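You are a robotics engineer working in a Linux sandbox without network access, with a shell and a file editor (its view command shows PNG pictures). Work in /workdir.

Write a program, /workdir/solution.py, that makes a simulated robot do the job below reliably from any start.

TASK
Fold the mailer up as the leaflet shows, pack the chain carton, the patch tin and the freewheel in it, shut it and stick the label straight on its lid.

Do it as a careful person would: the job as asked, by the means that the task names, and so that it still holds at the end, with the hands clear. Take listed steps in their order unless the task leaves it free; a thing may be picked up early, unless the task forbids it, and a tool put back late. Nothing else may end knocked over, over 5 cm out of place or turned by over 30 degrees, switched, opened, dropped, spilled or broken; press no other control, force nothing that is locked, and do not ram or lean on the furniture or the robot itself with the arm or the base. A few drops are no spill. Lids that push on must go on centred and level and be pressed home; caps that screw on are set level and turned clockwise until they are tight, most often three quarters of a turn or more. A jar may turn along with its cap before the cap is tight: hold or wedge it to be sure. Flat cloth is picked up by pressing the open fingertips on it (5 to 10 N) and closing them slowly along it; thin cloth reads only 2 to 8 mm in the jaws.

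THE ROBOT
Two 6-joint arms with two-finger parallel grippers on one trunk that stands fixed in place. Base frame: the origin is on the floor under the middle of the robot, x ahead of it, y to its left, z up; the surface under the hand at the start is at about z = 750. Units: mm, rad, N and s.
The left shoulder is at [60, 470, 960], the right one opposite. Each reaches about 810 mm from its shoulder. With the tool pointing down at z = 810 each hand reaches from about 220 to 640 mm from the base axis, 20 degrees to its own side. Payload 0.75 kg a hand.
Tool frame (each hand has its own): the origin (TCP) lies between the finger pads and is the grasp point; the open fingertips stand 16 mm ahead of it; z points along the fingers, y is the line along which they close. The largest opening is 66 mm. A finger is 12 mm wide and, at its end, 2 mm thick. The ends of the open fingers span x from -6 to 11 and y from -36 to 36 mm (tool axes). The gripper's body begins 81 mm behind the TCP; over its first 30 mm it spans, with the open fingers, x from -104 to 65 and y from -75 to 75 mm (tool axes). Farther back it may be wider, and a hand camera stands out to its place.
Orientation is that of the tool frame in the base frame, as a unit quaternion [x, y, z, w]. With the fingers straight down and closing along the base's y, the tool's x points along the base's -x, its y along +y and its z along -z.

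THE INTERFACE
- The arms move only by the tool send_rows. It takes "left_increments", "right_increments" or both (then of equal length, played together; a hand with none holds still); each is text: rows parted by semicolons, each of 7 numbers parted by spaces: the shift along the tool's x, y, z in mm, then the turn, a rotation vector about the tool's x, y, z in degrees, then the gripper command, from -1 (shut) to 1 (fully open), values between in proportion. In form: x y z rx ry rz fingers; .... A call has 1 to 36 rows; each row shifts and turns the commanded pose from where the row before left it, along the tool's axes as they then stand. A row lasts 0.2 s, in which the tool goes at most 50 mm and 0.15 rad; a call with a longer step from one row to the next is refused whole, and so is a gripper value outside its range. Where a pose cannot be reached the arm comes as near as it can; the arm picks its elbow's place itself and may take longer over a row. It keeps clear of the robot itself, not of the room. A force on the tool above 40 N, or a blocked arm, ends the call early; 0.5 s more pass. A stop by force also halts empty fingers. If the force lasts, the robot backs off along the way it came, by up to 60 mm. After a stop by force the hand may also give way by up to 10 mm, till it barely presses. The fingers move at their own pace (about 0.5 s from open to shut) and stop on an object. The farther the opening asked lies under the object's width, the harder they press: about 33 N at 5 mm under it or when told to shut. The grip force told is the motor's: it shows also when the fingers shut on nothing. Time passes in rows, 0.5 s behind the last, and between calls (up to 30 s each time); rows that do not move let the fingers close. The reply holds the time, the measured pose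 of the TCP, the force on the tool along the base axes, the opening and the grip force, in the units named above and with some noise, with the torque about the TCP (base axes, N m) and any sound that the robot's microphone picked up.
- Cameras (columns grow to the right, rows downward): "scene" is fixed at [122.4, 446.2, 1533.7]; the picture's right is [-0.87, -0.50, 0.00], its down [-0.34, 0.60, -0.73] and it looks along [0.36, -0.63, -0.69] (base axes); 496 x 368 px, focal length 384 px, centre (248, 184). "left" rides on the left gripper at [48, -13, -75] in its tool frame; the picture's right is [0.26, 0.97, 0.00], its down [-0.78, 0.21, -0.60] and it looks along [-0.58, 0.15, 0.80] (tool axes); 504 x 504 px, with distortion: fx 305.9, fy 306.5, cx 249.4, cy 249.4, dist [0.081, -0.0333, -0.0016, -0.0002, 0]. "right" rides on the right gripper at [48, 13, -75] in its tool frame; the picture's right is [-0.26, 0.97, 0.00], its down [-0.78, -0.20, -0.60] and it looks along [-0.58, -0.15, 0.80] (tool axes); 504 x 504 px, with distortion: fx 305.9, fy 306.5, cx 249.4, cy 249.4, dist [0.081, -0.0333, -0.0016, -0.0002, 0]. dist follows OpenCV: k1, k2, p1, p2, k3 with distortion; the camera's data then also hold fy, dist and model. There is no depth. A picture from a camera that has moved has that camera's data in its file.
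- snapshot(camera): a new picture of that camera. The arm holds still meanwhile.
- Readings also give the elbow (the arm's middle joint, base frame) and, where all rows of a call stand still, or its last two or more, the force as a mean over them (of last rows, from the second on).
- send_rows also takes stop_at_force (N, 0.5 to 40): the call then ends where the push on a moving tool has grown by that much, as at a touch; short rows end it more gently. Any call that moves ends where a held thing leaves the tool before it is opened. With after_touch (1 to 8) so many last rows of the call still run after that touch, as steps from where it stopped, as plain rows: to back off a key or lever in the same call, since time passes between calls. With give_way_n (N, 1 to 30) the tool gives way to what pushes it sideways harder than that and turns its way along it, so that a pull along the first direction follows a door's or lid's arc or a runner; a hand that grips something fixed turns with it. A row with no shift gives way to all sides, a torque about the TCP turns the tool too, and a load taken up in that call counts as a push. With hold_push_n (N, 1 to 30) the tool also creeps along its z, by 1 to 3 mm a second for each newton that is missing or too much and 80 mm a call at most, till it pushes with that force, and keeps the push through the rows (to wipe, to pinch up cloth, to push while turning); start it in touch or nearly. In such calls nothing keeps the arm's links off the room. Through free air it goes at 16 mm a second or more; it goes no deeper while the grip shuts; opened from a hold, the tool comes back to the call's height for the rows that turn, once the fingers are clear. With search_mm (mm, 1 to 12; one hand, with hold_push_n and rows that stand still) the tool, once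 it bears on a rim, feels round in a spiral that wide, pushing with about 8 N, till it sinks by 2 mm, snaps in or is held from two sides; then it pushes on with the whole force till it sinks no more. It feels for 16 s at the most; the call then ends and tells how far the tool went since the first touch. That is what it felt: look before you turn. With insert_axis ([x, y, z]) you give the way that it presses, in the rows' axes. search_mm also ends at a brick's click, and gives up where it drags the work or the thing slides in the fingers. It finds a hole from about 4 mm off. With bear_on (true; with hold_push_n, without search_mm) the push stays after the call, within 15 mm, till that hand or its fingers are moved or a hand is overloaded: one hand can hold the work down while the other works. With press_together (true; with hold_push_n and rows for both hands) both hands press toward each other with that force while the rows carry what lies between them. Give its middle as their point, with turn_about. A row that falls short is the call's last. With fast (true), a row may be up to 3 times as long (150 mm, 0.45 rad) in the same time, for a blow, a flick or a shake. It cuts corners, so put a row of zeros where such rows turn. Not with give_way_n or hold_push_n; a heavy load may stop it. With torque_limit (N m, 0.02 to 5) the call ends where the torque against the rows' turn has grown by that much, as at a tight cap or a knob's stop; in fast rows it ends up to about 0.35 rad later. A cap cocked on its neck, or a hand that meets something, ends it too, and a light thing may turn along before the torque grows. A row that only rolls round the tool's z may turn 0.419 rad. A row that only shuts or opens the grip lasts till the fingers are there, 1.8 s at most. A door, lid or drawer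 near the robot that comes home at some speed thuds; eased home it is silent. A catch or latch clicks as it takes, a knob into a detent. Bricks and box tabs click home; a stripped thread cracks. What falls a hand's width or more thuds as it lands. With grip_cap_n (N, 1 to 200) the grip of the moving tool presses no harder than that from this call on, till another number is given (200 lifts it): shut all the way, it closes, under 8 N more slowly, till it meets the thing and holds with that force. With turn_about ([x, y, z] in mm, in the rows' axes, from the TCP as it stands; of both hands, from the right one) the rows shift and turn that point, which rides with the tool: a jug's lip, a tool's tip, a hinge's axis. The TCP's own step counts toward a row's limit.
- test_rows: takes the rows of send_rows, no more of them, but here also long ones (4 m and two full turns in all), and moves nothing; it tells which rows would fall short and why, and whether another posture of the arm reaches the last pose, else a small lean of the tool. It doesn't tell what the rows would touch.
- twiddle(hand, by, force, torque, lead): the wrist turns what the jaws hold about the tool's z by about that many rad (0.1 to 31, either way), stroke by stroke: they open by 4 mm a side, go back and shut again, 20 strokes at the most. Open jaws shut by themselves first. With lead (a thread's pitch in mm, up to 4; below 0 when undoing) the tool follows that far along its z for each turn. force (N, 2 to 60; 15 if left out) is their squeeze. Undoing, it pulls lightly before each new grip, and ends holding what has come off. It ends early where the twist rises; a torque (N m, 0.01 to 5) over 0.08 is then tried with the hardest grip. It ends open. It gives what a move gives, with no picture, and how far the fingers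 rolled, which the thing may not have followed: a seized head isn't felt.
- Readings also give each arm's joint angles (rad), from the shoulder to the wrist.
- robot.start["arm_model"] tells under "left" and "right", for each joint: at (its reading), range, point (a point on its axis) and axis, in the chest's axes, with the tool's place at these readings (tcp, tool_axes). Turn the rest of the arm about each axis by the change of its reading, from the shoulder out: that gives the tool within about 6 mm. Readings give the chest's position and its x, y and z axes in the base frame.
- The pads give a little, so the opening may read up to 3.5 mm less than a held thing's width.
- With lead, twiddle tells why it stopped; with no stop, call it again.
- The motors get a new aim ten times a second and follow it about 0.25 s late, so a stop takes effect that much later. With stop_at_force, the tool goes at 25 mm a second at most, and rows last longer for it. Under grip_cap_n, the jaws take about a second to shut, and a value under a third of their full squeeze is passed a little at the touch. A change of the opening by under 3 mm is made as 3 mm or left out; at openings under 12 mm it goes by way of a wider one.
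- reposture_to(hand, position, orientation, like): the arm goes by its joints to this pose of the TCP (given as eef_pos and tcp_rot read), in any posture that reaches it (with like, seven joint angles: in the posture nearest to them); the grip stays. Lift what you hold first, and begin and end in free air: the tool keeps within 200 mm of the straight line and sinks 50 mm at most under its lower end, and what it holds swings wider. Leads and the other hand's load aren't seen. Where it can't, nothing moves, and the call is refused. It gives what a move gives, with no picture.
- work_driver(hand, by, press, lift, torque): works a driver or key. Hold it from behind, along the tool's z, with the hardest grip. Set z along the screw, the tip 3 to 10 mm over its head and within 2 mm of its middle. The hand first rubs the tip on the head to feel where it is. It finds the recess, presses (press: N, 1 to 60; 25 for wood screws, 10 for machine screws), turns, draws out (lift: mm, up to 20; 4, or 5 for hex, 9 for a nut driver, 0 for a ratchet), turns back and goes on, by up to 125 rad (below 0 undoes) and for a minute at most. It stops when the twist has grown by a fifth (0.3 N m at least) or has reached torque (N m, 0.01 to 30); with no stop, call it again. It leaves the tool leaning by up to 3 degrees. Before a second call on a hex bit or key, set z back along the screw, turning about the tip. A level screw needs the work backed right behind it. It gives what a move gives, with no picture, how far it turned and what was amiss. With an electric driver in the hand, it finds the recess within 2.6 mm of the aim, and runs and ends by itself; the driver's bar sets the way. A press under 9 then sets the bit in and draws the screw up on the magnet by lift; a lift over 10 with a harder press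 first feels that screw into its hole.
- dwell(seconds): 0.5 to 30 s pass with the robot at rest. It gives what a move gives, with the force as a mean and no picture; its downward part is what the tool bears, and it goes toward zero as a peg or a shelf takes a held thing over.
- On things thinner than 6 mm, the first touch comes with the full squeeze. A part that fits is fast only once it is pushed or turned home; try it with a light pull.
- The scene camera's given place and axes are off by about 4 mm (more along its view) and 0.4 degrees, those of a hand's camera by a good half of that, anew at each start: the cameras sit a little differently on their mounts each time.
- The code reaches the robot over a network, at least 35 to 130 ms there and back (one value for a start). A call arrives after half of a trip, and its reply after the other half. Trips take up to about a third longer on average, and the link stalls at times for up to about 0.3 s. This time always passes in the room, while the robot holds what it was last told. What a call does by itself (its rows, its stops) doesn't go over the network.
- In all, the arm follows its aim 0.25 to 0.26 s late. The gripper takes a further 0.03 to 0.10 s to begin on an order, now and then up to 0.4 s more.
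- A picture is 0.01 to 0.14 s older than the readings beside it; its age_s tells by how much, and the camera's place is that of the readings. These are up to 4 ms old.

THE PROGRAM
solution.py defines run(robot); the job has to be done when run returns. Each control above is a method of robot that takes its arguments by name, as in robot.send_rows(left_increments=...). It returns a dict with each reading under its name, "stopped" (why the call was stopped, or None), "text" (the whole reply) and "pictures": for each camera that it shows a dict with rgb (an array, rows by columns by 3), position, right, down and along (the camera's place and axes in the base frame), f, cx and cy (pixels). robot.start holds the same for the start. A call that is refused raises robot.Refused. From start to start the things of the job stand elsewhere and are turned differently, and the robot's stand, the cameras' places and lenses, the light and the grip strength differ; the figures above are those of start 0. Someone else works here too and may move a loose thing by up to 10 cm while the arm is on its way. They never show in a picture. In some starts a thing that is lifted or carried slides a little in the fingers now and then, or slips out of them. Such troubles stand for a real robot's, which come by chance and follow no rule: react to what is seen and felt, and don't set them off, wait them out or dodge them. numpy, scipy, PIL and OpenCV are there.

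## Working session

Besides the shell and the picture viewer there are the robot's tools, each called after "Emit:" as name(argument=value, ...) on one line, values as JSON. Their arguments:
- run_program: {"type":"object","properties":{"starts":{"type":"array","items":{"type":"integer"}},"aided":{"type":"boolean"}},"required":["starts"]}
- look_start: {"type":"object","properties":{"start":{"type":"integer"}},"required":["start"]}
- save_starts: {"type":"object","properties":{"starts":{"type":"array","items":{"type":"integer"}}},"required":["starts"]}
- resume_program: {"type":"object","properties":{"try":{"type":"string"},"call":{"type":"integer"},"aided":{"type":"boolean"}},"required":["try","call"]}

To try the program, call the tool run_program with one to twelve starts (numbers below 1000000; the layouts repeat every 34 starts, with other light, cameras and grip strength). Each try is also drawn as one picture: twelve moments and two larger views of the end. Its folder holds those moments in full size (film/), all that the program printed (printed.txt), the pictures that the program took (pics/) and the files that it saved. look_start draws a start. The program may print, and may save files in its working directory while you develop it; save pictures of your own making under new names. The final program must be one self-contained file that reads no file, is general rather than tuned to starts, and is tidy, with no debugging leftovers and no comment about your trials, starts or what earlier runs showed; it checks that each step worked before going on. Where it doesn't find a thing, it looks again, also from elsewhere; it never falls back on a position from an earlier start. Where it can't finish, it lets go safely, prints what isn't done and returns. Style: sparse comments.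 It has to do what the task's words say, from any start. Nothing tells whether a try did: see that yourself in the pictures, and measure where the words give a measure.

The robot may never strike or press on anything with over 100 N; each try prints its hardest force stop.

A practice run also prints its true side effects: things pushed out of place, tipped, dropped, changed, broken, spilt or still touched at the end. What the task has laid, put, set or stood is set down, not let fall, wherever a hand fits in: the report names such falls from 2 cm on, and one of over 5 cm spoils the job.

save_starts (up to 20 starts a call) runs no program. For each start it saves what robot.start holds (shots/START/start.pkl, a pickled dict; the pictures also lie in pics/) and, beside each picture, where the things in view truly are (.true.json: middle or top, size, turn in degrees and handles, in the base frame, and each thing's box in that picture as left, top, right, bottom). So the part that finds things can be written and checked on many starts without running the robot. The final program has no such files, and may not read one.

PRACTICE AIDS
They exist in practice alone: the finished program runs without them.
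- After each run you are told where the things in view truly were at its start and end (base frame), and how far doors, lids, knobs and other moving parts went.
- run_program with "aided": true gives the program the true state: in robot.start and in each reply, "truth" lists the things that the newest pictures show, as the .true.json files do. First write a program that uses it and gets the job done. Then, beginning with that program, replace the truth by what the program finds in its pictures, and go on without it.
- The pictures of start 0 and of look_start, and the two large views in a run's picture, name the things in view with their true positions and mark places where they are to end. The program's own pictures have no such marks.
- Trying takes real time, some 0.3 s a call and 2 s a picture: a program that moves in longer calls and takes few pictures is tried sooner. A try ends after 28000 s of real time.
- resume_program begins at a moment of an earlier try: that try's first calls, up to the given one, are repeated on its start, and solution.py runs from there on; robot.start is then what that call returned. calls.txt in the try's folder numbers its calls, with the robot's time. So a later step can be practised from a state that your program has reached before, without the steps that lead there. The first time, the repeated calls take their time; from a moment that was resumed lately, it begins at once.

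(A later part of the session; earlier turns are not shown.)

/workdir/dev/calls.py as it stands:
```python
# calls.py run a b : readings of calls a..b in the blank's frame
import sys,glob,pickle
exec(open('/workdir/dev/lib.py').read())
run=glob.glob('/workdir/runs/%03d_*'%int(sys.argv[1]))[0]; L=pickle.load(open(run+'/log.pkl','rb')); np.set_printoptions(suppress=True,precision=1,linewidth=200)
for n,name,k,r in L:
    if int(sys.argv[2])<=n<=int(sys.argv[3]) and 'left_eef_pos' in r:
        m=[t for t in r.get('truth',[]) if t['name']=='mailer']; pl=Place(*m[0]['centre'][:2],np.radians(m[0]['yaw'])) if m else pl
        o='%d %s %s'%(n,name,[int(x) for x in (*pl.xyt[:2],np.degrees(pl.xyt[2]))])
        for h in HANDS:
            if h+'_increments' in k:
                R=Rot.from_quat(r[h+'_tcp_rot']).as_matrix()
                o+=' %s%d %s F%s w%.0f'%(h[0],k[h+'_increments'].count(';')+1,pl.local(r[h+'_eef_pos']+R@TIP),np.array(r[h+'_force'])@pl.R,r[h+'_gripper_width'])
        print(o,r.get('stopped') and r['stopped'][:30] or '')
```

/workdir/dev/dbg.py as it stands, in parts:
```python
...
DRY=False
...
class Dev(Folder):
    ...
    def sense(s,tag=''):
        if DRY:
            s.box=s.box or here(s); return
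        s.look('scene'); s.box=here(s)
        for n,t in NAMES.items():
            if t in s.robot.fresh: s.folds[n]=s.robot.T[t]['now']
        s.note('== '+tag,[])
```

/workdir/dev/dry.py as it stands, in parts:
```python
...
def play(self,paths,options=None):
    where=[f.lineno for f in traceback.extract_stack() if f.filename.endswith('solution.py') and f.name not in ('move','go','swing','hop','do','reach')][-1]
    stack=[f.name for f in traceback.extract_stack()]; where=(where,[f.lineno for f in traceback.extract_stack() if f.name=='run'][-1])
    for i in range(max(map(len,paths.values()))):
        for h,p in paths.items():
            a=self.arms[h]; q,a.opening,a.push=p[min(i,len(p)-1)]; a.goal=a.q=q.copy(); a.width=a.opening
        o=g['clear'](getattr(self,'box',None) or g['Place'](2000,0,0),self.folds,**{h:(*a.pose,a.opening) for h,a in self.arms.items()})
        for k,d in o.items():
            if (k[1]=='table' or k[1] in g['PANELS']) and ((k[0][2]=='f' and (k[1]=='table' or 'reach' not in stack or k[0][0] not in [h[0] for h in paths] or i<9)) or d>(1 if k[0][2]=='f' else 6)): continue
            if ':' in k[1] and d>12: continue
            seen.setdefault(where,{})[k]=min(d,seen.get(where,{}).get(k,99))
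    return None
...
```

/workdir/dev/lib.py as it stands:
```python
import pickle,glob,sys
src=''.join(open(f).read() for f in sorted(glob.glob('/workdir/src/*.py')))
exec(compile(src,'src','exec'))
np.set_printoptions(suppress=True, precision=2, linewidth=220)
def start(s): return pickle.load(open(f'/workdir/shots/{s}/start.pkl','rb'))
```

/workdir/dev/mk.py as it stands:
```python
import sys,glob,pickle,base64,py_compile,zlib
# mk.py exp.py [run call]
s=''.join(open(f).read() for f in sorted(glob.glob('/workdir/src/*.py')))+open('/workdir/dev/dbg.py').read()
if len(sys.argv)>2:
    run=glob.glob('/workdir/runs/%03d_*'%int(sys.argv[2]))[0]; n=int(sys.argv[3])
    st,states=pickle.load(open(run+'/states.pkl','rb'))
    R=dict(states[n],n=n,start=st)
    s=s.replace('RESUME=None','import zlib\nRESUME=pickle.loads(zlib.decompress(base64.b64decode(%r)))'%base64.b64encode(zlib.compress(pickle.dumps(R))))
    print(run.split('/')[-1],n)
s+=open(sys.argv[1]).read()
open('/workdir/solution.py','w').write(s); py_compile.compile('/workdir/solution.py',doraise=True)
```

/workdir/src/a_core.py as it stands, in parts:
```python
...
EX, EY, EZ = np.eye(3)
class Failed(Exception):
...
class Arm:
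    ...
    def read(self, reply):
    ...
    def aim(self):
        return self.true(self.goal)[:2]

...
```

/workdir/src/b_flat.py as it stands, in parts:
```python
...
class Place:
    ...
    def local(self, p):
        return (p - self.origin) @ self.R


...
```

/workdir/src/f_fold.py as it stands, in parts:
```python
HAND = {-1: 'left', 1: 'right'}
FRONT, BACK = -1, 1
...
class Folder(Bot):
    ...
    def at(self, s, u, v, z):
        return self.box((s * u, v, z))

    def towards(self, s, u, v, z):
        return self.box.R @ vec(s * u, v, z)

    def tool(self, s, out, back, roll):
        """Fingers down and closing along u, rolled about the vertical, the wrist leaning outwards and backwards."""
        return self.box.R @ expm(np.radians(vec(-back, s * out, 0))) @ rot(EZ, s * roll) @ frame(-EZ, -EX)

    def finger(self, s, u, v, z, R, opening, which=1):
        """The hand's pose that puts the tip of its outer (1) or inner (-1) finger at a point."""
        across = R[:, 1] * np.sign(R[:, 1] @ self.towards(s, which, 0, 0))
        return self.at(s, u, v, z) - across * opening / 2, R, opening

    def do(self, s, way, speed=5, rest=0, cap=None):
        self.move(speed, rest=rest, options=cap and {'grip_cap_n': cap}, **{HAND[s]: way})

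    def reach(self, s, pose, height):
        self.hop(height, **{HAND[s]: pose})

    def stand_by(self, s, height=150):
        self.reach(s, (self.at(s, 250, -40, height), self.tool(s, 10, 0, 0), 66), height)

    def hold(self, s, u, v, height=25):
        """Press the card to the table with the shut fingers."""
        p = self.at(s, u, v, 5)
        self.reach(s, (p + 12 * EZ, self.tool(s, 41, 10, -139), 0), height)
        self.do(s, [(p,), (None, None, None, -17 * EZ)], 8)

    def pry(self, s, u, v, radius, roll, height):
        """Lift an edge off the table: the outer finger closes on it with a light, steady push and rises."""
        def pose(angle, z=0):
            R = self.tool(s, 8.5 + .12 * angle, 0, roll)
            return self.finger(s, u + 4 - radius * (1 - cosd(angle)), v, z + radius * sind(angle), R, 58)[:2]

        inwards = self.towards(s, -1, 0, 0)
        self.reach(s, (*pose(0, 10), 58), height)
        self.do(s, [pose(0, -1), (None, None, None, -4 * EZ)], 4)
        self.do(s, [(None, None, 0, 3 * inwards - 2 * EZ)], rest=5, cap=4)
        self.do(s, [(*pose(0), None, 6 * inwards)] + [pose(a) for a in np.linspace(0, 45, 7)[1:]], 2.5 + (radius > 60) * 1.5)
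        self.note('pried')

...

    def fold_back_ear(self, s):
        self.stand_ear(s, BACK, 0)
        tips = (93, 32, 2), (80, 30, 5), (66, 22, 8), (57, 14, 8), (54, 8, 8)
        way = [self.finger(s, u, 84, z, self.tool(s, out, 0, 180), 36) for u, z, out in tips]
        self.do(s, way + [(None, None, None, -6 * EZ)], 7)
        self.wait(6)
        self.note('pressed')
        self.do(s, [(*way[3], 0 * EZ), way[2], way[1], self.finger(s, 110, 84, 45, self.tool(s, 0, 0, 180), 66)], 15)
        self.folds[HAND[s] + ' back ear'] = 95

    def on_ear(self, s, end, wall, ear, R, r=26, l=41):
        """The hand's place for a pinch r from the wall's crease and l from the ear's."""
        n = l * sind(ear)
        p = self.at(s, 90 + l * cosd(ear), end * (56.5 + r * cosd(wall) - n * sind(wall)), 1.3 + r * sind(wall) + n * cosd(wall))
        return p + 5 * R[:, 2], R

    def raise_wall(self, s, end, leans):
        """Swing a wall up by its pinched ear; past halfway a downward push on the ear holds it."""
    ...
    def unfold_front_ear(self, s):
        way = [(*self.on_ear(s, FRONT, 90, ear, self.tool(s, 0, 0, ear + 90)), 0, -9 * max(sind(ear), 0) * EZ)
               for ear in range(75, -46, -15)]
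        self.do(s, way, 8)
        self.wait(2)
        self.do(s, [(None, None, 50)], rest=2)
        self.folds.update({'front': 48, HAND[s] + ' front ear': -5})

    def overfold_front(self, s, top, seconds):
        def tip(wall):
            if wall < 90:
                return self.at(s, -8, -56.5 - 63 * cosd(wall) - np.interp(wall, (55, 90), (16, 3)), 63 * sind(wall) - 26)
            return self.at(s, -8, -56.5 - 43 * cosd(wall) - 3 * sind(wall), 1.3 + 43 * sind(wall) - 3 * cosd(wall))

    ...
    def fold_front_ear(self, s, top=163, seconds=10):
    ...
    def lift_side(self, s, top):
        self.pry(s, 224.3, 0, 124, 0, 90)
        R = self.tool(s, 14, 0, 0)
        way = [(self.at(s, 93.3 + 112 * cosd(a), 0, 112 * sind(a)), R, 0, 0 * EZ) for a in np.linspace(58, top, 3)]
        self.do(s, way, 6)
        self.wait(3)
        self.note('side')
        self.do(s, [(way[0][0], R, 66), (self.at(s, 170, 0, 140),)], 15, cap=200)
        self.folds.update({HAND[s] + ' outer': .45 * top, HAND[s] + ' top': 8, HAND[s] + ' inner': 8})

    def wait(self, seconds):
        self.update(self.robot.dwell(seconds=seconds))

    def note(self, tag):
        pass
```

```bash
cd /workdir; python3 - <<'E'
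import re
s=open('src/f_fold.py').read()
a=s.index('    def pry('); b=s.index('    def fold_back_ear')
s=s[:a]+'''    def pry(self, s, u, v, radius, roll, lift, lean):
        """Lift an edge off the table: the outer finger closes on it with a light, steady push and rises."""
        def pose(z, out=0):
            R = self.tool(s, 8.5 + lean * max(z, 0) / lift, 0, roll)
            return self.finger(s, u + 4 + out - radius + np.sqrt(radius ** 2 - z ** 2), v, z, R, 58)[:2]

        inwards = self.towards(s, -1, 0, 0)
        self.do(s, [(*pose(8, 2), 58, 0 * EZ), pose(-1), (None, None, None, -4 * EZ)], 6)
        self.do(s, [(None, None, 0, 3 * inwards - 2 * EZ)], rest=5, cap=4)
        self.note('closed')
        self.do(s, [(*pose(0), None, 6 * inwards)] + [pose(z) for z in np.linspace(0, lift, 5)[1:]], 2.5 + (radius > 60) * 1.5)
        self.note('pried')

    def stand_ear(self, s, end, lean):
        """Stand an ear of a flat wall upright and take it by its tip."""
        self.reach(s, self.finger(s, 149, end * 84, 12, self.tool(s, 8.5, 0, 165), 58), 75)
        self.pry(s, 142.5, end * 84, 52, 165, 20, 0)
        for attempt in range(3):
            self.do(s, [self.finger(s, 149, end * 84, 18, self.tool(s, 8.5, 0, 165), 58) + (0 * EZ,)], 8)
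            self.pry(s, 142.5, end * 84, 52, 165, 20, 10)
            self.do(s, [(*self.finger(s, 112, end * 84, 22, self.tool(s, 16, 0, 168), 40)[:2], None, 0 * EZ),
                        self.on_ear(s, end, 0, 90, self.tool(s, 0, lean, 180))], 4, rest=4)
            self.note('stood')
            if self.arms[HAND[s]].width > 1.2:
                return self.do(s, [(None,)], rest=1, cap=200)
            self.do(s, [(self.at(s, 110, end * 84, 60), None, 58)], 15)
        raise Failed('the ear does not come up')

'''+s[b:]
s=s.replace('''        self.pry(s, 224.3, 0, 124, 0, 90)
''','''        self.reach(s, self.finger(s, 231, 0, 12, self.tool(s, 8.5, 0, 0), 58), 90)
        self.pry(s, 224.3, 0, 124, 0, 40, 0)
        self.do(s, [self.finger(s, 231, 0, 30, self.tool(s, 8.5, 0, 0), 58) + (0 * EZ,)], 8)
        self.pry(s, 224.3, 0, 124, 0, 70, 8)
''')
open('src/f_fold.py','w').write(s)
E
cat > dev/e29.py <<'E'
@guarded
def run(b,robot,V):
    b.sense()
    b.hold(-1,30,85,60); b.fold_back_ear(1); b.stand_by(1,100); b.sense('RB')
    b.hold(-1,30,-82); b.stand_ear(1,FRONT,-20); b.note('pinch')
    b.hold(-1,30,-25); b.sense()
    b.raise_wall(1,FRONT,(-20,25,25,0)); b.sense('up')
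    if not DRY and b.folds['front']<70: return
    b.unfold_front_ear(1); b.stand_by(1,120); b.sense('unfolded')
    b.hold(-1,35,25); b.overfold_front(1,156,15); b.stand_by(1,120); b.sense('front')
    b.hold(-1,55,35); b.fold_front_ear(1); b.stand_by(1,120); b.sense('RF')
    b.hold(-1,10,26); b.lift_side(1,85); b.sense('side')
E
sed -i "s/a.goal=a.q=q.copy(); a.width=a.opening/a.goal=a.q=q.copy(); a.width=max(a.opening,2.6)/" dev/dry.py
python3 dev/mk.py dev/e29.py 22 59 && python3 dev/dry.py
```

```text
022_start19 59
```

Emit:
resume_program(try="022_start19", call=59, aided=true)

```text
start 19: the program ran to its end; ended at 204 s after 66 calls; force stops 0; side effects: spares box is still touched; picture: runs/045_start19/film.png
truly, at the start (base frame, mm): mailer middle [372.0, -137.0, 751.0], turned -95.0 degrees; chain carton middle [560.0, 206.0, 759.0], turned 68.0 degrees; mailer inside top [376.0, -137.0, 753.0], turned -95.0 degrees; patch tin middle [429.0, 210.0, 758.0], turned 79.0 degrees; freewheel middle [348.0, 291.0, 758.0], turned 173.0 degrees; mailer left inner wall middle [390.0, 56.0, 751.0], turned to 0.0 degrees (shut 90.0, open 0.0); mailer left wall top middle [387.0, 22.0, 751.0], turned to 0.0 degrees (shut 90.0, open 0.0); mailer left outer wall middle [383.0, -13.0, 751.0], turned to -0.0 degrees (shut 90.0, open 0.0); mailer left front ear middle [296.0, -14.0, 751.0], turned to -0.0 degrees (shut 90.0, open 0.0); mailer front wall middle [284.0, -129.0, 751.0], turned to 0.0 degrees (shut 90.0, open 0.0); mailer right front ear middle [275.0, -243.0, 751.0], turned to -0.0 degrees (shut 90.0, open 0.0); mailer left back ear middle [469.0, -31.0, 751.0], turned to 0.0 degrees (shut 90.0, open 0.0); mailer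 right outer wall middle [360.0, -261.0, 751.0], turned to -0.0 degrees (shut 90.0, open 0.0); mailer back wall middle [460.0, -145.0, 751.0], turned to -0.0 degrees (shut 90.0, open 0.0); mailer right wall top middle [357.0, -296.0, 751.0], turned to 0.0 degrees (shut 90.0, open 0.0); mailer right back ear middle [447.0, -260.0, 751.0], turned to 0.0 degrees (shut 90.0, open 0.0)
truly, at the end (base frame, mm): mailer middle [382.0, -26.0, 751.0], turned -90.0 degrees; chain carton middle [560.0, 206.0, 759.0], turned 68.0 degrees; mailer inside top [386.0, -26.0, 753.0], turned -90.0 degrees; patch tin middle [437.0, 234.0, 758.0], turned 74.0 degrees; freewheel middle [348.0, 291.0, 758.0], turned 173.0 degrees; label middle [484.0, -493.0, 825.0], turned -111.0 degrees; mailer right front ear middle [295.0, -131.0, 772.0], turned to 51.4 degrees (shut 90.0, open 0.0); mailer right outer wall middle [381.0, -151.0, 752.0], turned to 0.0 degrees (shut 90.0, open 0.0); mailer front wall middle [294.0, -25.0, 752.0], turned to 1.0 degrees (shut 90.0, open 0.0); mailer left outer wall middle [383.0, 99.0, 752.0], turned to 0.1 degrees (shut 90.0, open 0.0); mailer right wall top middle [380.0, -186.0, 752.0], turned to 0.3 degrees (shut 90.0, open 0.0); mailer left front ear middle [296.0, 90.0, 752.0], turned to 0.2 degrees (shut 90.0, open 0.0); mailer right inner wall middle [380.0, -220.0, 752.0], turned to -0.0 degrees (shut 90.0, open 0.0); mailer left wall top middle [383.0, 134.0, 752.0], turned to 0.3 degrees (shut 90.0, open 0.0); mailer back wall middle [470.0, -27.0, 752.0], turned to -0.0 degrees (shut 90.0, open 0.0); mailer right back ear middle [468.0, -111.0, 776.0], turned to 102.1 degrees (shut 90.0, open 0.0)
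truly, parts that move: mailer left inner wall turns from 90 (shut) to 0 (open) degrees: 0 at the start, 0 to 0.1 on the way, 0.1 at the end; mailer left wall top turns from 90 (shut) to 0 (open) degrees: 0 at the start, 0 to 0.3 on the way, 0.3 at the end; mailer left outer wall turns from 90 (shut) to 0 (open) degrees: -0 at the start, -0 to 0.3 on the way, 0.1 at the end; mailer left front ear turns from 90 (shut) to 0 (open) degrees: -0 at the start, -0 to 0.2 on the way, 0.2 at the end; mailer front wall turns from 90 (shut) to 0 (open) degrees: 0 at the start, 0 to 13.3 on the way, 1 at the end; mailer right front ear turns from 90 (shut) to 0 (open) degrees: -0 at the start, -0.2 to 91.3 on the way, 51.4 at the end; mailer left back ear turns from 90 (shut) to 0 (open) degrees: 0 at the start, 0 to 0.3 on the way, 0.3 at the end; mailer right outer wall turns from 90 (shut) to 0 (open) degrees: -0 at the start, -0 to -0 on the way, 0 at the end
60 ==  [379 -31 751 y-91 t0]  
70 closed r [118.8  93.9   5.6] e[-0.   2.5  2.4] F[11 -9  7] w50 [379 -31 752 y-91 t0]  
72 pried r [115.   93.5  24.6] e[0.2 2.  0.5] F[ 7  2 -4] w50 [379 -30 752 y-91 t0] RBE22 
78 closed r [117.3  91.8   5.5] e[-1.4  0.3  2.4] F[ 6 -2  8] w51 [380 -30 752 y-91 t0] RBE4 
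80 pried r [111.5  88.   31. ] e[-4.4 -3.5  2.1] F[ 0  2 -4] w32 [380 -30 752 y-91 t0] RBE42 
82 stood r [91.1 81.  33.9] e[ 1.1 -1.5 -3.4] F[ 8 -9 -2] w3 [377 -28 752 y-93 t0] RBE87 
87 pressed r [36.4 88.  11.4] e[0.2 4.  0.9] F[ 6 -3  9] w37 [377 -28 752 y-93 t0] RBE172 
92 == RB [377 -28 752 y-93 t0] RBE102 
102 closed r [117.9 -74.7   6.7] e[-0.8  1.8  3.5] F[12 -4 17] w58 [378 -30 752 y-93 t0] RBE102 
104 pried r [114.5 -74.8  24.2] e[-0.3  1.7  0. ] F[ 8  0 -4] w57 [378 -30 752 y-93 t0] RBE102 RFE20 
110 closed r [120.7 -74.3   4.4] e[1.9 2.1 1.3] F[ 8 -2 11] w54 [378 -30 752 y-93 t0] RBE102 RFE3 
112 pried r [113.2 -75.8  31.4] e[-2.7  0.7  2.5] F[-1  3 -5] w42 [378 -30 752 y-93 t0] RBE102 RFE40 
114 stood r [ 92.1 -77.7  36.5] e[ 2.2  3.1 -1.1] F[8 0 0] w3 [378 -30 752 y-93 t0] RBE102 RFE91 
116 pinch r [ 91.8 -77.8  36.5] e[ 1.8  3.  -1.1] F[ 8 -2  0] w3 [378 -30 752 y-93 t0] RBE102 RFE91 
121 ==  [377 -28 751 y-93 t0] RFE90 
123 raise r [ 89.5 -58.1  44.7] e[-0.5  1.3 -0.2] F[  9 -11   2] w3 [380 -26 751 y-91 t0] FW13 RFE90 
FAILED stopped: stopped in row 6 (right hand): the held thing left the tool; the commanded pose is now the measured one
```

```bash
cd /workdir; python3 dev/calls.py 45 112 130; python3 - <<'E'
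import pickle
L=pickle.load(open('/workdir/runs/045_start19/log.pkl','rb'))
for n,name,k,r in L:
    if n>=114 and 'right_grasp_force' in r: print(n,r['right_grasp_force'],r['right_gripper_width'],r['right_wrist_torque'],[ (t['name'][7:],round(t['now'])) for t in r.get('truth',[]) if 'now' in t and abs(t['now'])>1],[ (t['centre'],t['tilt']) for t in r.get('truth',[]) if t['name']=='mailer'])
E
```

```text
112 send_rows [378, -30, -93] r14 [113.  -78.2  26.1] F[-1.3  2.7 -4.9] w42 
114 send_rows [378, -30, -93] r15 [ 90.2 -71.8  35.9] F[ 8.4 -0.4  0.5] w3 
116 send_rows [378, -30, -93] r2 [ 89.9 -71.8  35.9] F[ 8.  -2.   0.5] w3 
118 send_rows [377, -28, -93] l11 [-33.  -16.1  20.5] F[-5.5 -8.5  3.3] w0 
120 send_rows [377, -28, -93] l8 [-33.  -17.4  10.9] F[-1.3 -2.3 18.1] w0 
123 send_rows [380, -26, -91] r6 [ 94.7 -60.   40.8] F[  8.4 -11.1   1.7] w3 
125 send_rows [382, -26, -90] r6 [101.2 -38.2  29.7] F[ 2.4 -2.6 -0.3] w0 stopped in row 6 (right hand):
114 3.9 2.7 [0.16, 0.09, 0.08] [('right front ear', 91), ('right back ear', 102)] [([378.0, -30.0, 752.0], 0)]
116 3.7 2.9 [0.12, 0.07, 0.06] [('right front ear', 91), ('right back ear', 102)] [([378.0, -30.0, 752.0], 0)]
118 3.7 2.7 [0.02, 0.1, -0.02] [('right front ear', 90)] [([377.0, -28.0, 752.0], 0)]
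120 3.5 2.7 [0.06, 0.01, 0.05] [('right front ear', 90)] [([377.0, -28.0, 751.0], 0)]
123 4.6 3.1 [0.01, -0.12, 0.04] [('right front ear', 90), ('front wall', 13)] [([380.0, -26.0, 751.0], 0)]
125 17.2 0.0 [0.13, -0.2, -0.04] [('right front ear', 51), ('right back ear', 102)] [([382.0, -26.0, 751.0], 0)]
```

View /workdir/runs/045_start19/film.png

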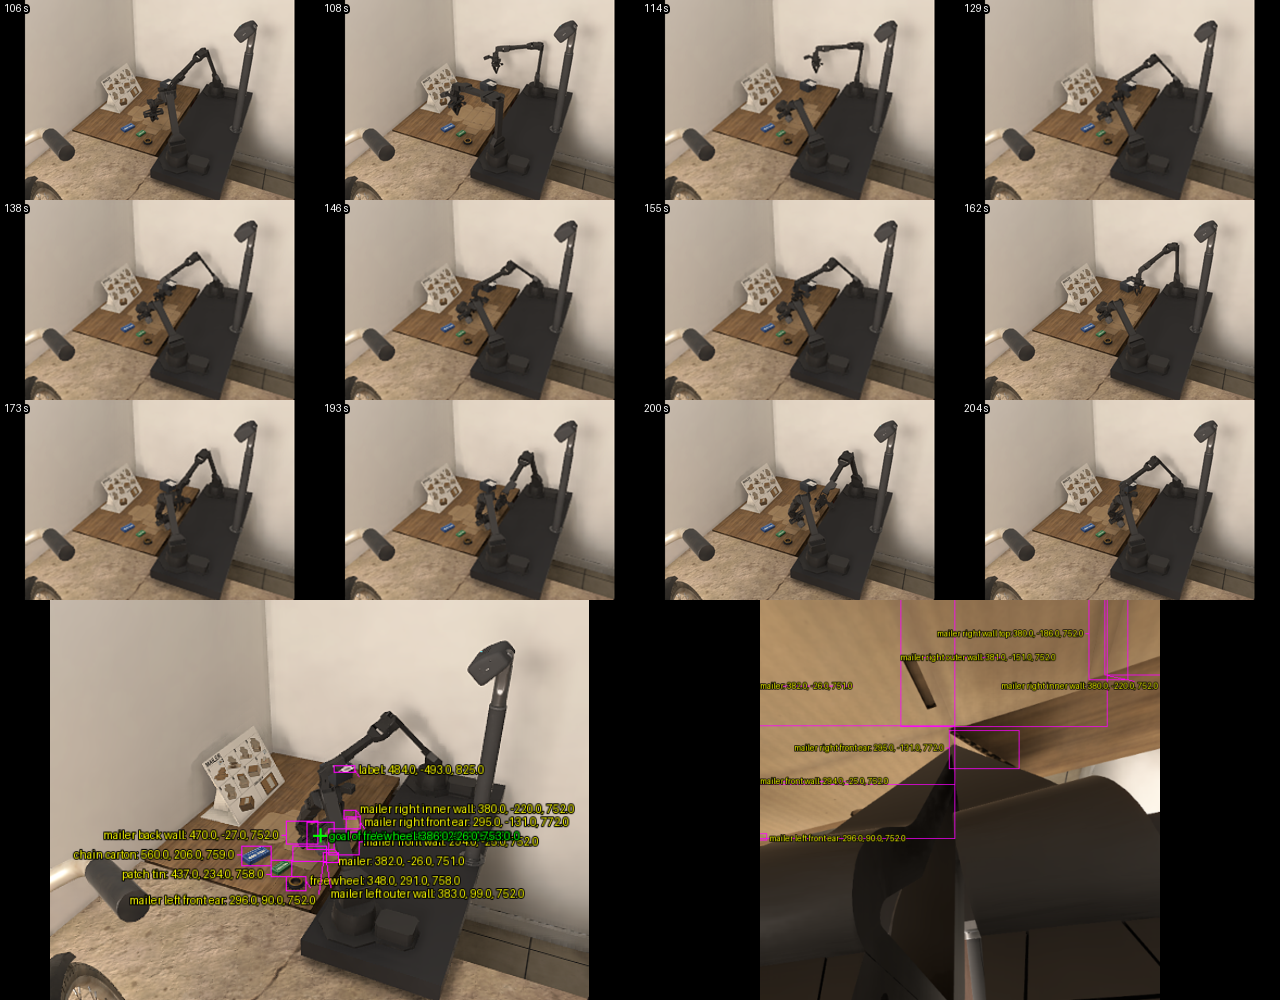

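```bash
cd /workdir; cat > dev/e30.py <<'E'
@guarded
def run(b,robot,V):
    G=lambda t:print(t,b.reply['right_grasp_force'],b.reply['right_gripper_width'])
    p=b.arms['right'].aim[0]
    b.do(1,[(p-1*EZ,)],rest=3,cap=200); G('moved')
    if b.reply['right_grasp_force']<15: b.do(1,[(None,None,1),(None,None,0)],rest=3,cap=200); G('1')
    if b.reply['right_grasp_force']<15: b.do(1,[(None,None,8),(None,),(None,None,0)],rest=4,cap=200); G('8')
    b.hold(-1,30,-25); b.sense()
    b.raise_wall(1,FRONT,(-20,25,25,0)); b.sense('up')
    if not DRY and b.folds['front']<70: return
    b.unfold_front_ear(1); b.stand_by(1,120); b.sense('unfolded')
    b.hold(-1,35,25); b.overfold_front(1,156,15); b.stand_by(1,120); b.sense('front')
    b.hold(-1,55,35); b.fold_front_ear(1); b.stand_by(1,120); b.sense('RF')
    b.hold(-1,10,26); b.lift_side(1,85); b.sense('side')
E
python3 dev/mk.py dev/e30.py 45 114 && python3 dev/dry.py
```

```text
045_start19 114
```

Emit:
resume_program(try="045_start19", call=114, aided=true)

```text
start 19: the program ran to its end; ended at 274 s after 44 calls; force stops 0; side effects: spares box is still touched; picture: runs/046_start19/film.png
truly, at the start (base frame, mm): mailer middle [372.0, -137.0, 751.0], turned -95.0 degrees; chain carton middle [560.0, 206.0, 759.0], turned 68.0 degrees; mailer inside top [376.0, -137.0, 753.0], turned -95.0 degrees; patch tin middle [429.0, 210.0, 758.0], turned 79.0 degrees; freewheel middle [348.0, 291.0, 758.0], turned 173.0 degrees; mailer left inner wall middle [390.0, 56.0, 751.0], turned to 0.0 degrees (shut 90.0, open 0.0); mailer left wall top middle [387.0, 22.0, 751.0], turned to 0.0 degrees (shut 90.0, open 0.0); mailer left outer wall middle [383.0, -13.0, 751.0], turned to -0.0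 degrees (shut 90.0, open 0.0); mailer left front ear middle [296.0, -14.0, 751.0], turned to -0.0 degrees (shut 90.0, open 0.0); mailer front wall middle [284.0, -129.0, 751.0], turned to 0.0 degrees (shut 90.0, open 0.0); mailer right front ear middle [275.0, -243.0, 751.0], turned to -0.0 degrees (shut 90.0, open 0.0); mailer left back ear middle [469.0, -31.0, 751.0], turned to 0.0 degrees (shut 90.0, open 0.0); mailer right outer wall middle [360.0, -261.0, 751.0], turned to -0.0 degrees (shut 90.0, open 0.0); mailer back wall middle [460.0, -145.0, 751.0], turned to -0.0 degrees (shut 90.0, open 0.0); mailer right wall top middle [357.0, -296.0, 751.0], turned to 0.0 degrees (shut 90.0, open 0.0); mailer right back ear middle [447.0, -260.0, 751.0], turned to 0.0 degrees (shut 90.0, open 0.0)
truly, at the end (base frame, mm): mailer middle [384.0, -29.0, 751.0], turned -92.0 degrees; chain carton middle [560.0, 206.0, 759.0], turned 68.0 degrees; mailer inside top [388.0, -29.0, 753.0], turned -92.0 degrees; patch tin middle [436.0, 233.0, 758.0], turned 74.0 degrees; freewheel middle [348.0, 291.0, 758.0], turned 173.0 degrees; label middle [484.0, -493.0, 825.0], turned -111.0 degrees; mailer left outer wall middle [387.0, 96.0, 752.0], turned to 0.3 degrees (shut 90.0, open 0.0); mailer left back ear middle [474.0, 84.0, 752.0], turned to 0.5 degrees (shut 90.0, open 0.0); mailer back wall middle [472.0, -31.0, 751.0], turned to 0.0 degrees (shut 90.0, open 0.0); mailer left wall top middle [388.0, 131.0, 752.0], turned to 0.3 degrees (shut 90.0, open 0.0); mailer left front ear middle [307.0, 88.0, 771.0], turned to 0.2 degrees (shut 90.0, open 0.0); mailer left inner wall middle [389.0, 165.0, 752.0], turned to 0.1 degrees (shut 90.0, open 0.0); mailer front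 wall middle [303.0, -27.0, 771.0], turned to 39.6 degrees (shut 90.0, open 0.0); mailer left lid wing middle [562.0, 71.0, 752.0], turned to 0.5 degrees (shut 90.0, open 0.0); mailer right inner wall middle [379.0, -223.0, 752.0], turned to -0.1 degrees (shut 90.0, open 0.0); mailer lid middle [558.0, -34.0, 752.0], turned to 0.0 degrees (shut 90.0, open 0.0)
truly, parts that move: mailer left inner wall turns from 90 (shut) to 0 (open) degrees: 0 at the start, 0 to 0.1 on the way, 0.1 at the end; mailer left wall top turns from 90 (shut) to 0 (open) degrees: 0 at the start, 0 to 0.3 on the way, 0.3 at the end; mailer left outer wall turns from 90 (shut) to 0 (open) degrees: -0 at the start, -0 to 0.8 on the way, 0.3 at the end; mailer left front ear turns from 90 (shut) to 0 (open) degrees: -0 at the start, -0 to 0.2 on the way, 0.2 at the end; mailer front wall turns from 90 (shut) to 0 (open) degrees: 0 at the start, 0 to 89.7 on the way, 39.6 at the end; mailer right front ear turns from 90 (shut) to 0 (open) degrees: -0 at the start, -28.7 to 93.6 on the way, -3.5 at the end; mailer left back ear turns from 90 (shut) to 0 (open) degrees: 0 at the start, 0 to 0.6 on the way, 0.5 at the end; mailer right outer wall turns from 90 (shut) to 0 (open) degrees: -0 at the start, -0 to 0.2 on the way, 0 at the end
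moved 3.9 2.9
1 4.2 3.1
8 22.4 2.3
125 ==  [378 -28 751 y-93 t0] RFE91 
127 raise r [ 91.6 -56.1  43.7] e[ 1.6  3.3 -1.2] F[ 7 -8 -3] w2 [380 -28 752 y-92 t0] FW28 RFE88 
129 raise r [ 90.3 -37.5  41.8] e[ 0.3 -1.4  2. ] F[  9 -14  11] w2 [382 -27 751 y-91 t0] FW49 RBE102 RFE89 
131 raise r [ 90.2 -15.6  26.3] e[ 0.2 -0.1  4. ] F[-5  4  6] w2 [382 -27 751 y-91 t0] FW76 RBE102 RFE89 
132 == up [382 -27 751 y-91 t0] FW76 RBE102 
140 == unfolded [381 -27 752 y-91 t0] FW78 RFE-29 
149 over r [ -5.  -12.4  16. ] e[ 3.   6.1 -5.5] F[ 2 -2  2] w0 [382 -28 751 y-92 t0] FW40 RBE102 RFE-4 
154 == front [382 -28 751 y-92 t0] FW40 RBE102 
FAILED the right hand cannot reach [ 284. -144.  840.]
```

```bash
cd /workdir; python3 - <<'E'
s=open('src/f_fold.py').read()
s=s.replace("return self.do(s, [(None,)], rest=1, cap=200)","return self.do(s, [(None, None, 9), (None,), (None, None, 0)], rest=4, cap=200)")
open('src/f_fold.py','w').write(s)
E
cat > dev/e30.py <<'E'
@guarded
def run(b,robot,V):
    b.hold(-1,35,25); b.sense('held'); b.folds['front']=42; b.overfold_front(1,156,15); b.stand_by(1,120); b.sense('front')
    b.hold(-1,55,35); b.fold_front_ear(1); b.stand_by(1,120); b.sense('RF')
    b.hold(-1,10,26); b.lift_side(1,85); b.sense('side')
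E
python3 dev/mk.py dev/e30.py 46 140 && python3 dev/dry.py
```

```text
046_start19 140
FAILED the right hand cannot reach [ 307. -145.  840.]
```

Emit:
resume_program(try="046_start19", call=140, aided=true)

```text
start 19: the program ran to its end; ended at 342 s after 57 calls; force stops 0; side effects: spares box is still touched; picture: runs/047_start19/film.png
truly, at the start (base frame, mm): mailer middle [372.0, -137.0, 751.0], turned -95.0 degrees; chain carton middle [560.0, 206.0, 759.0], turned 68.0 degrees; mailer inside top [376.0, -137.0, 753.0], turned -95.0 degrees; patch tin middle [429.0, 210.0, 758.0], turned 79.0 degrees; freewheel middle [348.0, 291.0, 758.0], turned 173.0 degrees; mailer left inner wall middle [390.0, 56.0, 751.0], turned to 0.0 degrees (shut 90.0, open 0.0); mailer left wall top middle [387.0, 22.0, 751.0], turned to 0.0 degrees (shut 90.0, open 0.0); mailer left outer wall middle [383.0, -13.0, 751.0], turned to -0.0 degrees (shut 90.0, open 0.0); mailer left front ear middle [296.0, -14.0, 751.0], turned to -0.0 degrees (shut 90.0, open 0.0); mailer front wall middle [284.0, -129.0, 751.0], turned to 0.0 degrees (shut 90.0, open 0.0); mailer right front ear middle [275.0, -243.0, 751.0], turned to -0.0 degrees (shut 90.0, open 0.0); mailer left back ear middle [469.0, -31.0, 751.0], turned to 0.0 degrees (shut 90.0, open 0.0); mailer right outer wall middle [360.0, -261.0, 751.0], turned to -0.0 degrees (shut 90.0, open 0.0); mailer back wall middle [460.0, -145.0, 751.0], turned to -0.0 degrees (shut 90.0, open 0.0); mailer right wall top middle [357.0, -296.0, 751.0], turned to 0.0 degrees (shut 90.0, open 0.0); mailer right back ear middle [447.0, -260.0, 751.0], turned to 0.0 degrees (shut 90.0, open 0.0)
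truly, at the end (base frame, mm): mailer middle [385.0, -29.0, 751.0], turned -91.0 degrees; chain carton middle [560.0, 206.0, 759.0], turned 68.0 degrees; mailer inside top [389.0, -29.0, 753.0], turned -91.0 degrees; patch tin middle [436.0, 233.0, 758.0], turned 74.0 degrees; freewheel middle [348.0, 291.0, 758.0], turned 173.0 degrees; mailer back wall middle [473.0, -30.0, 751.0], turned to 0.0 degrees (shut 90.0, open 0.0); mailer front wall middle [328.0, -29.0, 783.0], turned to 89.5 degrees (shut 90.0, open 0.0); mailer left outer wall middle [386.0, 96.0, 752.0], turned to 0.2 degrees (shut 90.0, open 0.0); mailer left back ear middle [473.0, 85.0, 752.0], turned to 0.6 degrees (shut 90.0, open 0.0); mailer right back ear middle [470.0, -115.0, 776.0], turned to 102.0 degrees (shut 90.0, open 0.0); mailer right front ear middle [352.0, -118.0, 782.0], turned to 91.1 degrees (shut 90.0, open 0.0); mailer left front ear middle [321.0, 85.0, 782.0], turned to -19.8 degrees (shut 90.0, open 0.0); mailer right outer wall middle [383.0, -154.0, 752.0], turned to 0.4 degrees (shut 90.0, open 0.0); mailer right wall top middle [383.0, -189.0, 752.0], turned to -0.5 degrees (shut 90.0, open 0.0); mailer right inner wall middle [382.0, -223.0, 752.0], turned to -0.4 degrees (shut 90.0, open 0.0); mailer lid middle [559.0, -31.0, 752.0], turned to -0.0 degrees (shut 90.0, open 0.0)
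truly, parts that move: mailer left inner wall turns from 90 (shut) to 0 (open) degrees: 0 at the start, 0 to 0.1 on the way, 0.1 at the end; mailer left wall top turns from 90 (shut) to 0 (open) degrees: 0 at the start, 0 to 0 on the way, 0 at the end; mailer left outer wall turns from 90 (shut) to 0 (open) degrees: -0 at the start, -0 to 0.8 on the way, 0.2 at the end; mailer left front ear turns from 90 (shut) to 0 (open) degrees: -0 at the start, -40 to 0.2 on the way, -19.8 at the end; mailer front wall turns from 90 (shut) to 0 (open) degrees: 0 at the start, 0 to 149.8 on the way, 89.5 at the end; mailer right front ear turns from 90 (shut) to 0 (open) degrees: -0 at the start, -43.6 to 152.9 on the way, 91.1 at the end; mailer left back ear turns from 90 (shut) to 0 (open) degrees: 0 at the start, 0 to 0.6 on the way, 0.6 at the end; mailer right outer wall turns from 90 (shut) to 0 (open) degrees: -0 at the start, -0 to 0.8 on the way, 0.4 at the end
145 == held [382 -28 751 y-91 t0] FW50 RBE102 
150 over r [-13.5 -21.6  26.7] e[-5.5 -3.2  5.1] F[ 2 -8 10] w0 [384 -28 751 y-91 t0] FW150 LFE-40 RBE102 RFE-42 
155 == front [384 -28 751 y-91 t0] FW89 LFE-20 RBE102 RFE-5 
166 ear over r [ 57.6 -41.4  36.6] e[3.9 4.7 2.1] F[-3  4 -3] w4 [385 -29 752 y-91 t0] FW86 LFE-20 RBE102 RFE153 
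171 == RF [385 -29 751 y-91 t0] FW90 LFE-20 RBE102 
181 closed r [200.9   3.9   6. ] e[1.3 3.9 2.8] F[ 10 -11  13] w57 [385 -30 751 y-91 t0] FW90 LFE-20 RBE102 RFE91 
183 pried r [186.7   1.4  45.4] e[-6.3  1.4  1.1] F[ 0  0 -5] w36 [385 -30 751 y-91 t0] FW90 LFE-20 RBE102 RFE91 
189 closed r [201.1   4.9   6.1] e[1.5 4.9 2.8] F[12 -9 14] w56 [385 -29 751 y-91 t0] FW90 LFE-20 RBE102 RFE91 
191 pried r [172.2   0.5  81. ] e[-6.6  0.5  2.7] F[ 0  0 -5] w0 [385 -29 751 y-91 t0] FW90 LFE-20 RBE102 RFE91 
194 side r [104.6   5.  111.6] e[1.5 5.  0. ] F[ 5 -5  0] w0 [385 -29 751 y-91 t0] FW90 LFE-20 RBE102 RFE91 
197 == side [385 -29 751 y-91 t0] FW90 LFE-20 RFE91
```

```bash
cd /workdir; python3 - <<'E'
s=open('src/f_fold.py').read()
a=s.index('    def pry('); b=s.index('    def stand_ear')
s=s[:a]+'''    def pry(self, s, u, v, radius, roll, lift, lean):
        """Lift an edge off the table: the outer finger closes on it with a light, steady push and rises."""
        def pose(z, out=0):
            R = self.tool(s, 8.5 + lean * max(z, 0) / lift, 0, roll)
            return self.finger(s, u + out - radius + np.sqrt(radius ** 2 - z ** 2), v, z + level, R, 58)[:2]

        arm, inwards, level = self.arms[HAND[s]], self.towards(s, -1, 0, 0), 0
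        self.do(s, [(*pose(8, 7), 58, 0 * EZ), pose(-1, 7), (None, None, None, -4 * EZ)], 6)
        level = arm.pose[0][2] - arm.aim[0][2] - 1
        self.do(s, [(*pose(0, 6), None, -2 * EZ), (*pose(0), 0, 4 * inwards - 2 * EZ)], 3, rest=4, cap=4)
        self.note('closed')
        self.do(s, [(*pose(0), None, 4 * inwards)] + [pose(z) for z in np.linspace(0, lift, 5)[1:]], 2.5 + (radius > 60) * 1.5)
        self.note('pried')

'''+s[b:]
open('src/f_fold.py','w').write(s)
E
cat > dev/e30.py <<'E'
@guarded
def run(b,robot,V):
    b.hold(-1,10,26); b.lift_side(1,85); b.sense('side')
    b.wait(5); b.sense()
E
python3 dev/mk.py dev/e30.py 47 171 && python3 dev/dry.py
```

```text
047_start19 171
```

Emit:
resume_program(try="047_start19", call=171, aided=true)

```text
start 19: the program ran to its end; ended at 348 s after 28 calls; force stops 0; side effects: spares box is still touched; picture: runs/048_start19/film.png
truly, at the start (base frame, mm): mailer middle [372.0, -137.0, 751.0], turned -95.0 degrees; chain carton middle [560.0, 206.0, 759.0], turned 68.0 degrees; mailer inside top [376.0, -137.0, 753.0], turned -95.0 degrees; patch tin middle [429.0, 210.0, 758.0], turned 79.0 degrees; freewheel middle [348.0, 291.0, 758.0], turned 173.0 degrees; mailer left inner wall middle [390.0, 56.0, 751.0], turned to 0.0 degrees (shut 90.0, open 0.0); mailer left wall top middle [387.0, 22.0, 751.0], turned to 0.0 degrees (shut 90.0, open 0.0); mailer left outer wall middle [383.0, -13.0, 751.0], turned to -0.0 degrees (shut 90.0, open 0.0); mailer left front ear middle [296.0, -14.0, 751.0], turned to -0.0 degrees (shut 90.0, open 0.0); mailer front wall middle [284.0, -129.0, 751.0], turned to 0.0 degrees (shut 90.0, open 0.0); mailer right front ear middle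 [275.0, -243.0, 751.0], turned to -0.0 degrees (shut 90.0, open 0.0); mailer left back ear middle [469.0, -31.0, 751.0], turned to 0.0 degrees (shut 90.0, open 0.0); mailer right outer wall middle [360.0, -261.0, 751.0], turned to -0.0 degrees (shut 90.0, open 0.0); mailer back wall middle [460.0, -145.0, 751.0], turned to -0.0 degrees (shut 90.0, open 0.0); mailer right wall top middle [357.0, -296.0, 751.0], turned to 0.0 degrees (shut 90.0, open 0.0); mailer right back ear middle [447.0, -260.0, 751.0], turned to 0.0 degrees (shut 90.0, open 0.0)
truly, at the end (base frame, mm): mailer middle [385.0, -29.0, 751.0], turned -91.0 degrees; chain carton middle [560.0, 206.0, 759.0], turned 68.0 degrees; mailer inside top [389.0, -29.0, 753.0], turned -91.0 degrees; patch tin middle [436.0, 233.0, 758.0], turned 74.0 degrees; freewheel middle [348.0, 291.0, 758.0], turned 173.0 degrees; mailer back wall middle [473.0, -30.0, 751.0], turned to 0.0 degrees (shut 90.0, open 0.0); mailer front wall middle [328.0, -28.0, 783.0], turned to 89.5 degrees (shut 90.0, open 0.0); mailer left outer wall middle [386.0, 96.0, 752.0], turned to 0.1 degrees (shut 90.0, open 0.0); mailer left back ear middle [473.0, 85.0, 752.0], turned to 0.6 degrees (shut 90.0, open 0.0); mailer right back ear middle [470.0, -115.0, 776.0], turned to 102.0 degrees (shut 90.0, open 0.0); mailer right front ear middle [352.0, -118.0, 782.0], turned to 91.1 degrees (shut 90.0, open 0.0); mailer left front ear middle [321.0, 85.0, 782.0], turned to -19.8 degrees (shut 90.0, open 0.0); mailer right outer wall middle [383.0, -154.0, 752.0], turned to 0.5 degrees (shut 90.0, open 0.0); mailer lid middle [559.0, -31.0, 751.0], turned to -0.0 degrees (shut 90.0, open 0.0); mailer right wall top middle [383.0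, -189.0, 752.0], turned to -0.1 degrees (shut 90.0, open 0.0); mailer right inner wall middle [382.0, -223.0, 752.0], turned to -1.0 degrees (shut 90.0, open 0.0)
truly, parts that move: mailer left inner wall turns from 90 (shut) to 0 (open) degrees: 0 at the start, 0 to 0.1 on the way, 0.1 at the end; mailer left wall top turns from 90 (shut) to 0 (open) degrees: 0 at the start, 0 to 0 on the way, 0 at the end; mailer left outer wall turns from 90 (shut) to 0 (open) degrees: -0 at the start, -0 to 0.6 on the way, 0.1 at the end; mailer left front ear turns from 90 (shut) to 0 (open) degrees: -0 at the start, -40 to 0.2 on the way, -19.8 at the end; mailer front wall turns from 90 (shut) to 0 (open) degrees: 0 at the start, 0 to 149.8 on the way, 89.5 at the end; mailer right front ear turns from 90 (shut) to 0 (open) degrees: -0 at the start, -42.2 to 152.9 on the way, 91.1 at the end; mailer left back ear turns from 90 (shut) to 0 (open) degrees: 0 at the start, 0 to 0.6 on the way, 0.6 at the end; mailer right outer wall turns from 90 (shut) to 0 (open) degrees: -0 at the start, -0 to 0.6 on the way, 0.5 at the end
181 closed r [199.1   3.    6.3] e[3.5 3.  0.3] F[12 -7  5] w51 [385 -30 751 y-91 t0] FW90 LFE-20 RBE102 RFE91 
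183 pried r [184.5   3.3  47.5] e[-4.5  3.3  1.4] F[-1  1 -5] w37 [385 -29 751 y-91 t0] FW90 LFE-20 RBE102 RFE91 
189 closed r [199.2   1.8   5.6] e[ 3.6  1.8 -0.6] F[13 -8  9] w50 [385 -29 751 y-91 t0] FW90 LFE-20 RBE102 RFE91 
191 pried r [170.9   1.8  81.8] e[-3.9  1.8  1.7] F[-1  3 -4] w0 [385 -29 751 y-91 t0] FW90 LFE-20 RBE102 RFE91 
194 side r [104.3   4.2 111.8] e[1.2 4.2 0.2] F[ 5 -5  0] w0 [385 -29 751 y-91 t0] FW90 LFE-20 RBE102 RFE91 
197 == side [385 -29 751 y-91 t0] FW90 LFE-20 RFE91 
199 ==  [385 -29 751 y-91 t0] FW90 LFE-20 RFE91
```

```bash
cd /workdir; cat > dev/e30.py <<'E'
@guarded
def run(b,robot,V):
    a=b.arms['right']; inw=b.towards(1,-1,0,0); R=b.tool(1,8.5,0,0)
    def show(t):
        p,Q=a.pose; m=b.box.local(p+Q[:,1]*np.sign(Q[:,1]@-inw)*a.width/2)
        print(t,m,'w%.0f'%a.width,np.round(a.force@b.box.R),b.reply['right_grasp_force'],[round(robot.T['mailer right '+n]['now'],1) for n in ('outer wall','wall top','inner wall')])
    show('start'); p=a.aim[0]
    for cap,f in ((4,4),(9,8)):
        b.do(1,[(p+9*EZ-9*inw,None,58,0*EZ),(p-9*inw,None,None,-4*EZ)],5); show('down')
        b.do(1,[(p,None,0,f*inw-3*EZ)],3,rest=4,cap=cap); show('closed')
        b.do(1,[(None,None,None,f*inw)]); show('light')
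        for z in (1,2,3,5,8,12,18):
            b.do(1,[(p+z*EZ,)],2); show(z)
E
python3 dev/mk.py dev/e30.py 48 181
```

```text
048_start19 181
```

Emit:
resume_program(try="048_start19", call=181, aided=true)

```text
start 19: the program ran to its end; ended at 343 s after 40 calls; force stops 0; side effects: spares box is still touched; spares box right inner is still touched; picture: runs/049_start19/film.png
truly, at the start (base frame, mm): mailer middle [372.0, -137.0, 751.0], turned -95.0 degrees; chain carton middle [560.0, 206.0, 759.0], turned 68.0 degrees; mailer inside top [376.0, -137.0, 753.0], turned -95.0 degrees; patch tin middle [429.0, 210.0, 758.0], turned 79.0 degrees; freewheel middle [348.0, 291.0, 758.0], turned 173.0 degrees; mailer left inner wall middle [390.0, 56.0, 751.0], turned to 0.0 degrees (shut 90.0, open 0.0); mailer left wall top middle [387.0, 22.0, 751.0], turned to 0.0 degrees (shut 90.0, open 0.0); mailer left outer wall middle [383.0, -13.0, 751.0], turned to -0.0 degrees (shut 90.0, open 0.0); mailer left front ear middle [296.0, -14.0, 751.0], turned to -0.0 degrees (shut 90.0, open 0.0); mailer front wall middle [284.0, -129.0, 751.0], turned to 0.0 degrees (shut 90.0, open 0.0); mailer right front ear middle [275.0, -243.0, 751.0], turned to -0.0 degrees (shut 90.0, open 0.0); mailer left back ear middle [469.0, -31.0, 751.0], turned to 0.0 degrees (shut 90.0, open 0.0); mailer right outer wall middle [360.0, -261.0, 751.0], turned to -0.0 degrees (shut 90.0, open 0.0); mailer back wall middle [460.0, -145.0, 751.0], turned to -0.0 degrees (shut 90.0, open 0.0); mailer right wall top middle [357.0, -296.0, 751.0], turned to 0.0 degrees (shut 90.0, open 0.0); mailer right back ear middle [447.0, -260.0, 751.0], turned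 to 0.0 degrees (shut 90.0, open 0.0)
truly, at the end (base frame, mm): mailer middle [387.0, -25.0, 751.0], turned -91.0 degrees; chain carton middle [560.0, 206.0, 759.0], turned 68.0 degrees; mailer inside top [391.0, -25.0, 753.0], turned -91.0 degrees; patch tin middle [437.0, 236.0, 758.0], turned 75.0 degrees; freewheel middle [348.0, 291.0, 758.0], turned 173.0 degrees; label middle [484.0, -493.0, 825.0], turned -111.0 degrees; mailer right inner wall middle [384.0, -218.0, 762.0], turned to 9.1 degrees (shut 90.0, open 0.0); mailer right wall top middle [384.0, -185.0, 752.0], turned to 8.2 degrees (shut 90.0, open 0.0); mailer back wall middle [475.0, -26.0, 751.0], turned to 0.0 degrees (shut 90.0, open 0.0); mailer front wall middle [330.0, -24.0, 783.0], turned to 89.4 degrees (shut 90.0, open 0.0); mailer right outer wall middle [385.0, -150.0, 751.0], turned to -0.0 degrees (shut 90.0, open 0.0); mailer left outer wall middle [389.0, 100.0, 752.0], turned to 0.1 degrees (shut 90.0, open 0.0); mailer left back ear middle [475.0, 89.0, 752.0], turned to 0.6 degrees (shut 90.0, open 0.0); mailer right front ear middle [354.0, -114.0, 782.0], turned to 91.1 degrees (shut 90.0, open 0.0); mailer left front ear middle [323.0, 90.0, 782.0], turned to -19.8 degrees (shut 90.0, open 0.0); mailer lid middle [561.0, -28.0, 751.0], turned to -0.0 degrees (shut 90.0, open 0.0)
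truly, parts that move: mailer left inner wall turns from 90 (shut) to 0 (open) degrees: 0 at the start, 0 to 0.1 on the way, 0.1 at the end; mailer left wall top turns from 90 (shut) to 0 (open) degrees: 0 at the start, 0 to 0 on the way, 0 at the end; mailer left outer wall turns from 90 (shut) to 0 (open) degrees: -0 at the start, -0 to 0.2 on the way, 0.1 at the end; mailer left front ear turns from 90 (shut) to 0 (open) degrees: -0 at the start, -19.8 to -0 on the way, -19.8 at the end; mailer front wall turns from 90 (shut) to 0 (open) degrees: 0 at the start, 0 to 89.5 on the way, 89.4 at the end; mailer right front ear turns from 90 (shut) to 0 (open) degrees: -0 at the start, -0 to 91.2 on the way, 91.1 at the end; mailer left back ear turns from 90 (shut) to 0 (open) degrees: 0 at the start, 0 to 0.6 on the way, 0.6 at the end; mailer right outer wall turns from 90 (shut) to 0 (open) degrees: -0 at the start, -0 to 2.6 on the way, -0 at the end
start [224.2   2.6   2.6] w51 [13. -7.  5.] 4.2 [0.0, 0.1, -0.1]
down [236.2   1.5   2. ] w58 [ 0. -0. 12.] 0.0 [0.0, 0.1, -0.1]
closed [224.    3.3   1.7] w50 [ 14. -10.  10.] 3.6 [0.0, 0.1, -0.1]
light [223.9   3.3   1.8] w50 [13. -6.  6.] 3.9 [0.0, 0.1, -0.1]
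1 [223.7   3.4   1.7] w50 [ 9. -2. -2.] 4.2 [0.0, 0.1, -0.1]
2 [223.5   3.5   1.8] w50 [ 7.  1. -5.] 4.4 [0.1, 0.1, -0.1]
3 [223.5   3.6   2. ] w50 [ 5.  0. -6.] 3.6 [0.2, 0.1, -0.1]
5 [223.4   3.6   4.1] w50 [ 7.  1. -7.] 3.7 [1.2, 0.1, -0.1]
8 [223.4   3.7   7.4] w50 [ 5.  3. -7.] 3.9 [2.4, 0.2, -0.1]
12 [223.    3.6  11.1] w50 [ 6.  1. -6.] 3.2 [2.4, 1.9, 1.7]
18 [222.    3.7  18.7] w49 [ 5.  1. -6.] 2.3 [2.6, 5.1, 4.8]
down [236.4   2.3   1.9] w58 [ 0.  1. 16.] 0.1 [0.2, 0.5, 0.7]
closed [221.9   2.2   1.8] w46 [17. -6.  7.] 7.8 [0.1, 0.5, 0.6]
light [221.5   2.2   1.8] w44 [17. -4.  7.] 7.7 [0.2, 0.5, 0.6]
1 [220.5   2.3   1.9] w43 [15. -3. -3.] 7.3 [0.3, 0.5, 0.5]
2 [220.1   2.4   2. ] w41 [11.  3. -5.] 7.6 [0.4, 0.5, 0.5]
3 [219.7   2.6   2.4] w40 [13.  1. -6.] 7.5 [0.6, 0.5, 0.5]
5 [219.6   2.6   3.9] w39 [13.  1. -6.] 7.3 [1.2, 0.5, 0.5]
8 [219.4   2.5   7.3] w37 [13.  0. -6.] 7.9 [2.5, 1.0, 0.5]
12 [218.4   2.6  12.1] w35 [14. -1. -5.] 8.1 [-0.0, 5.3, 5.7]
18 [216.8   2.7  18.8] w32 [15. -4. -3.] 6.5 [-0.0, 8.2, 9.1]
```

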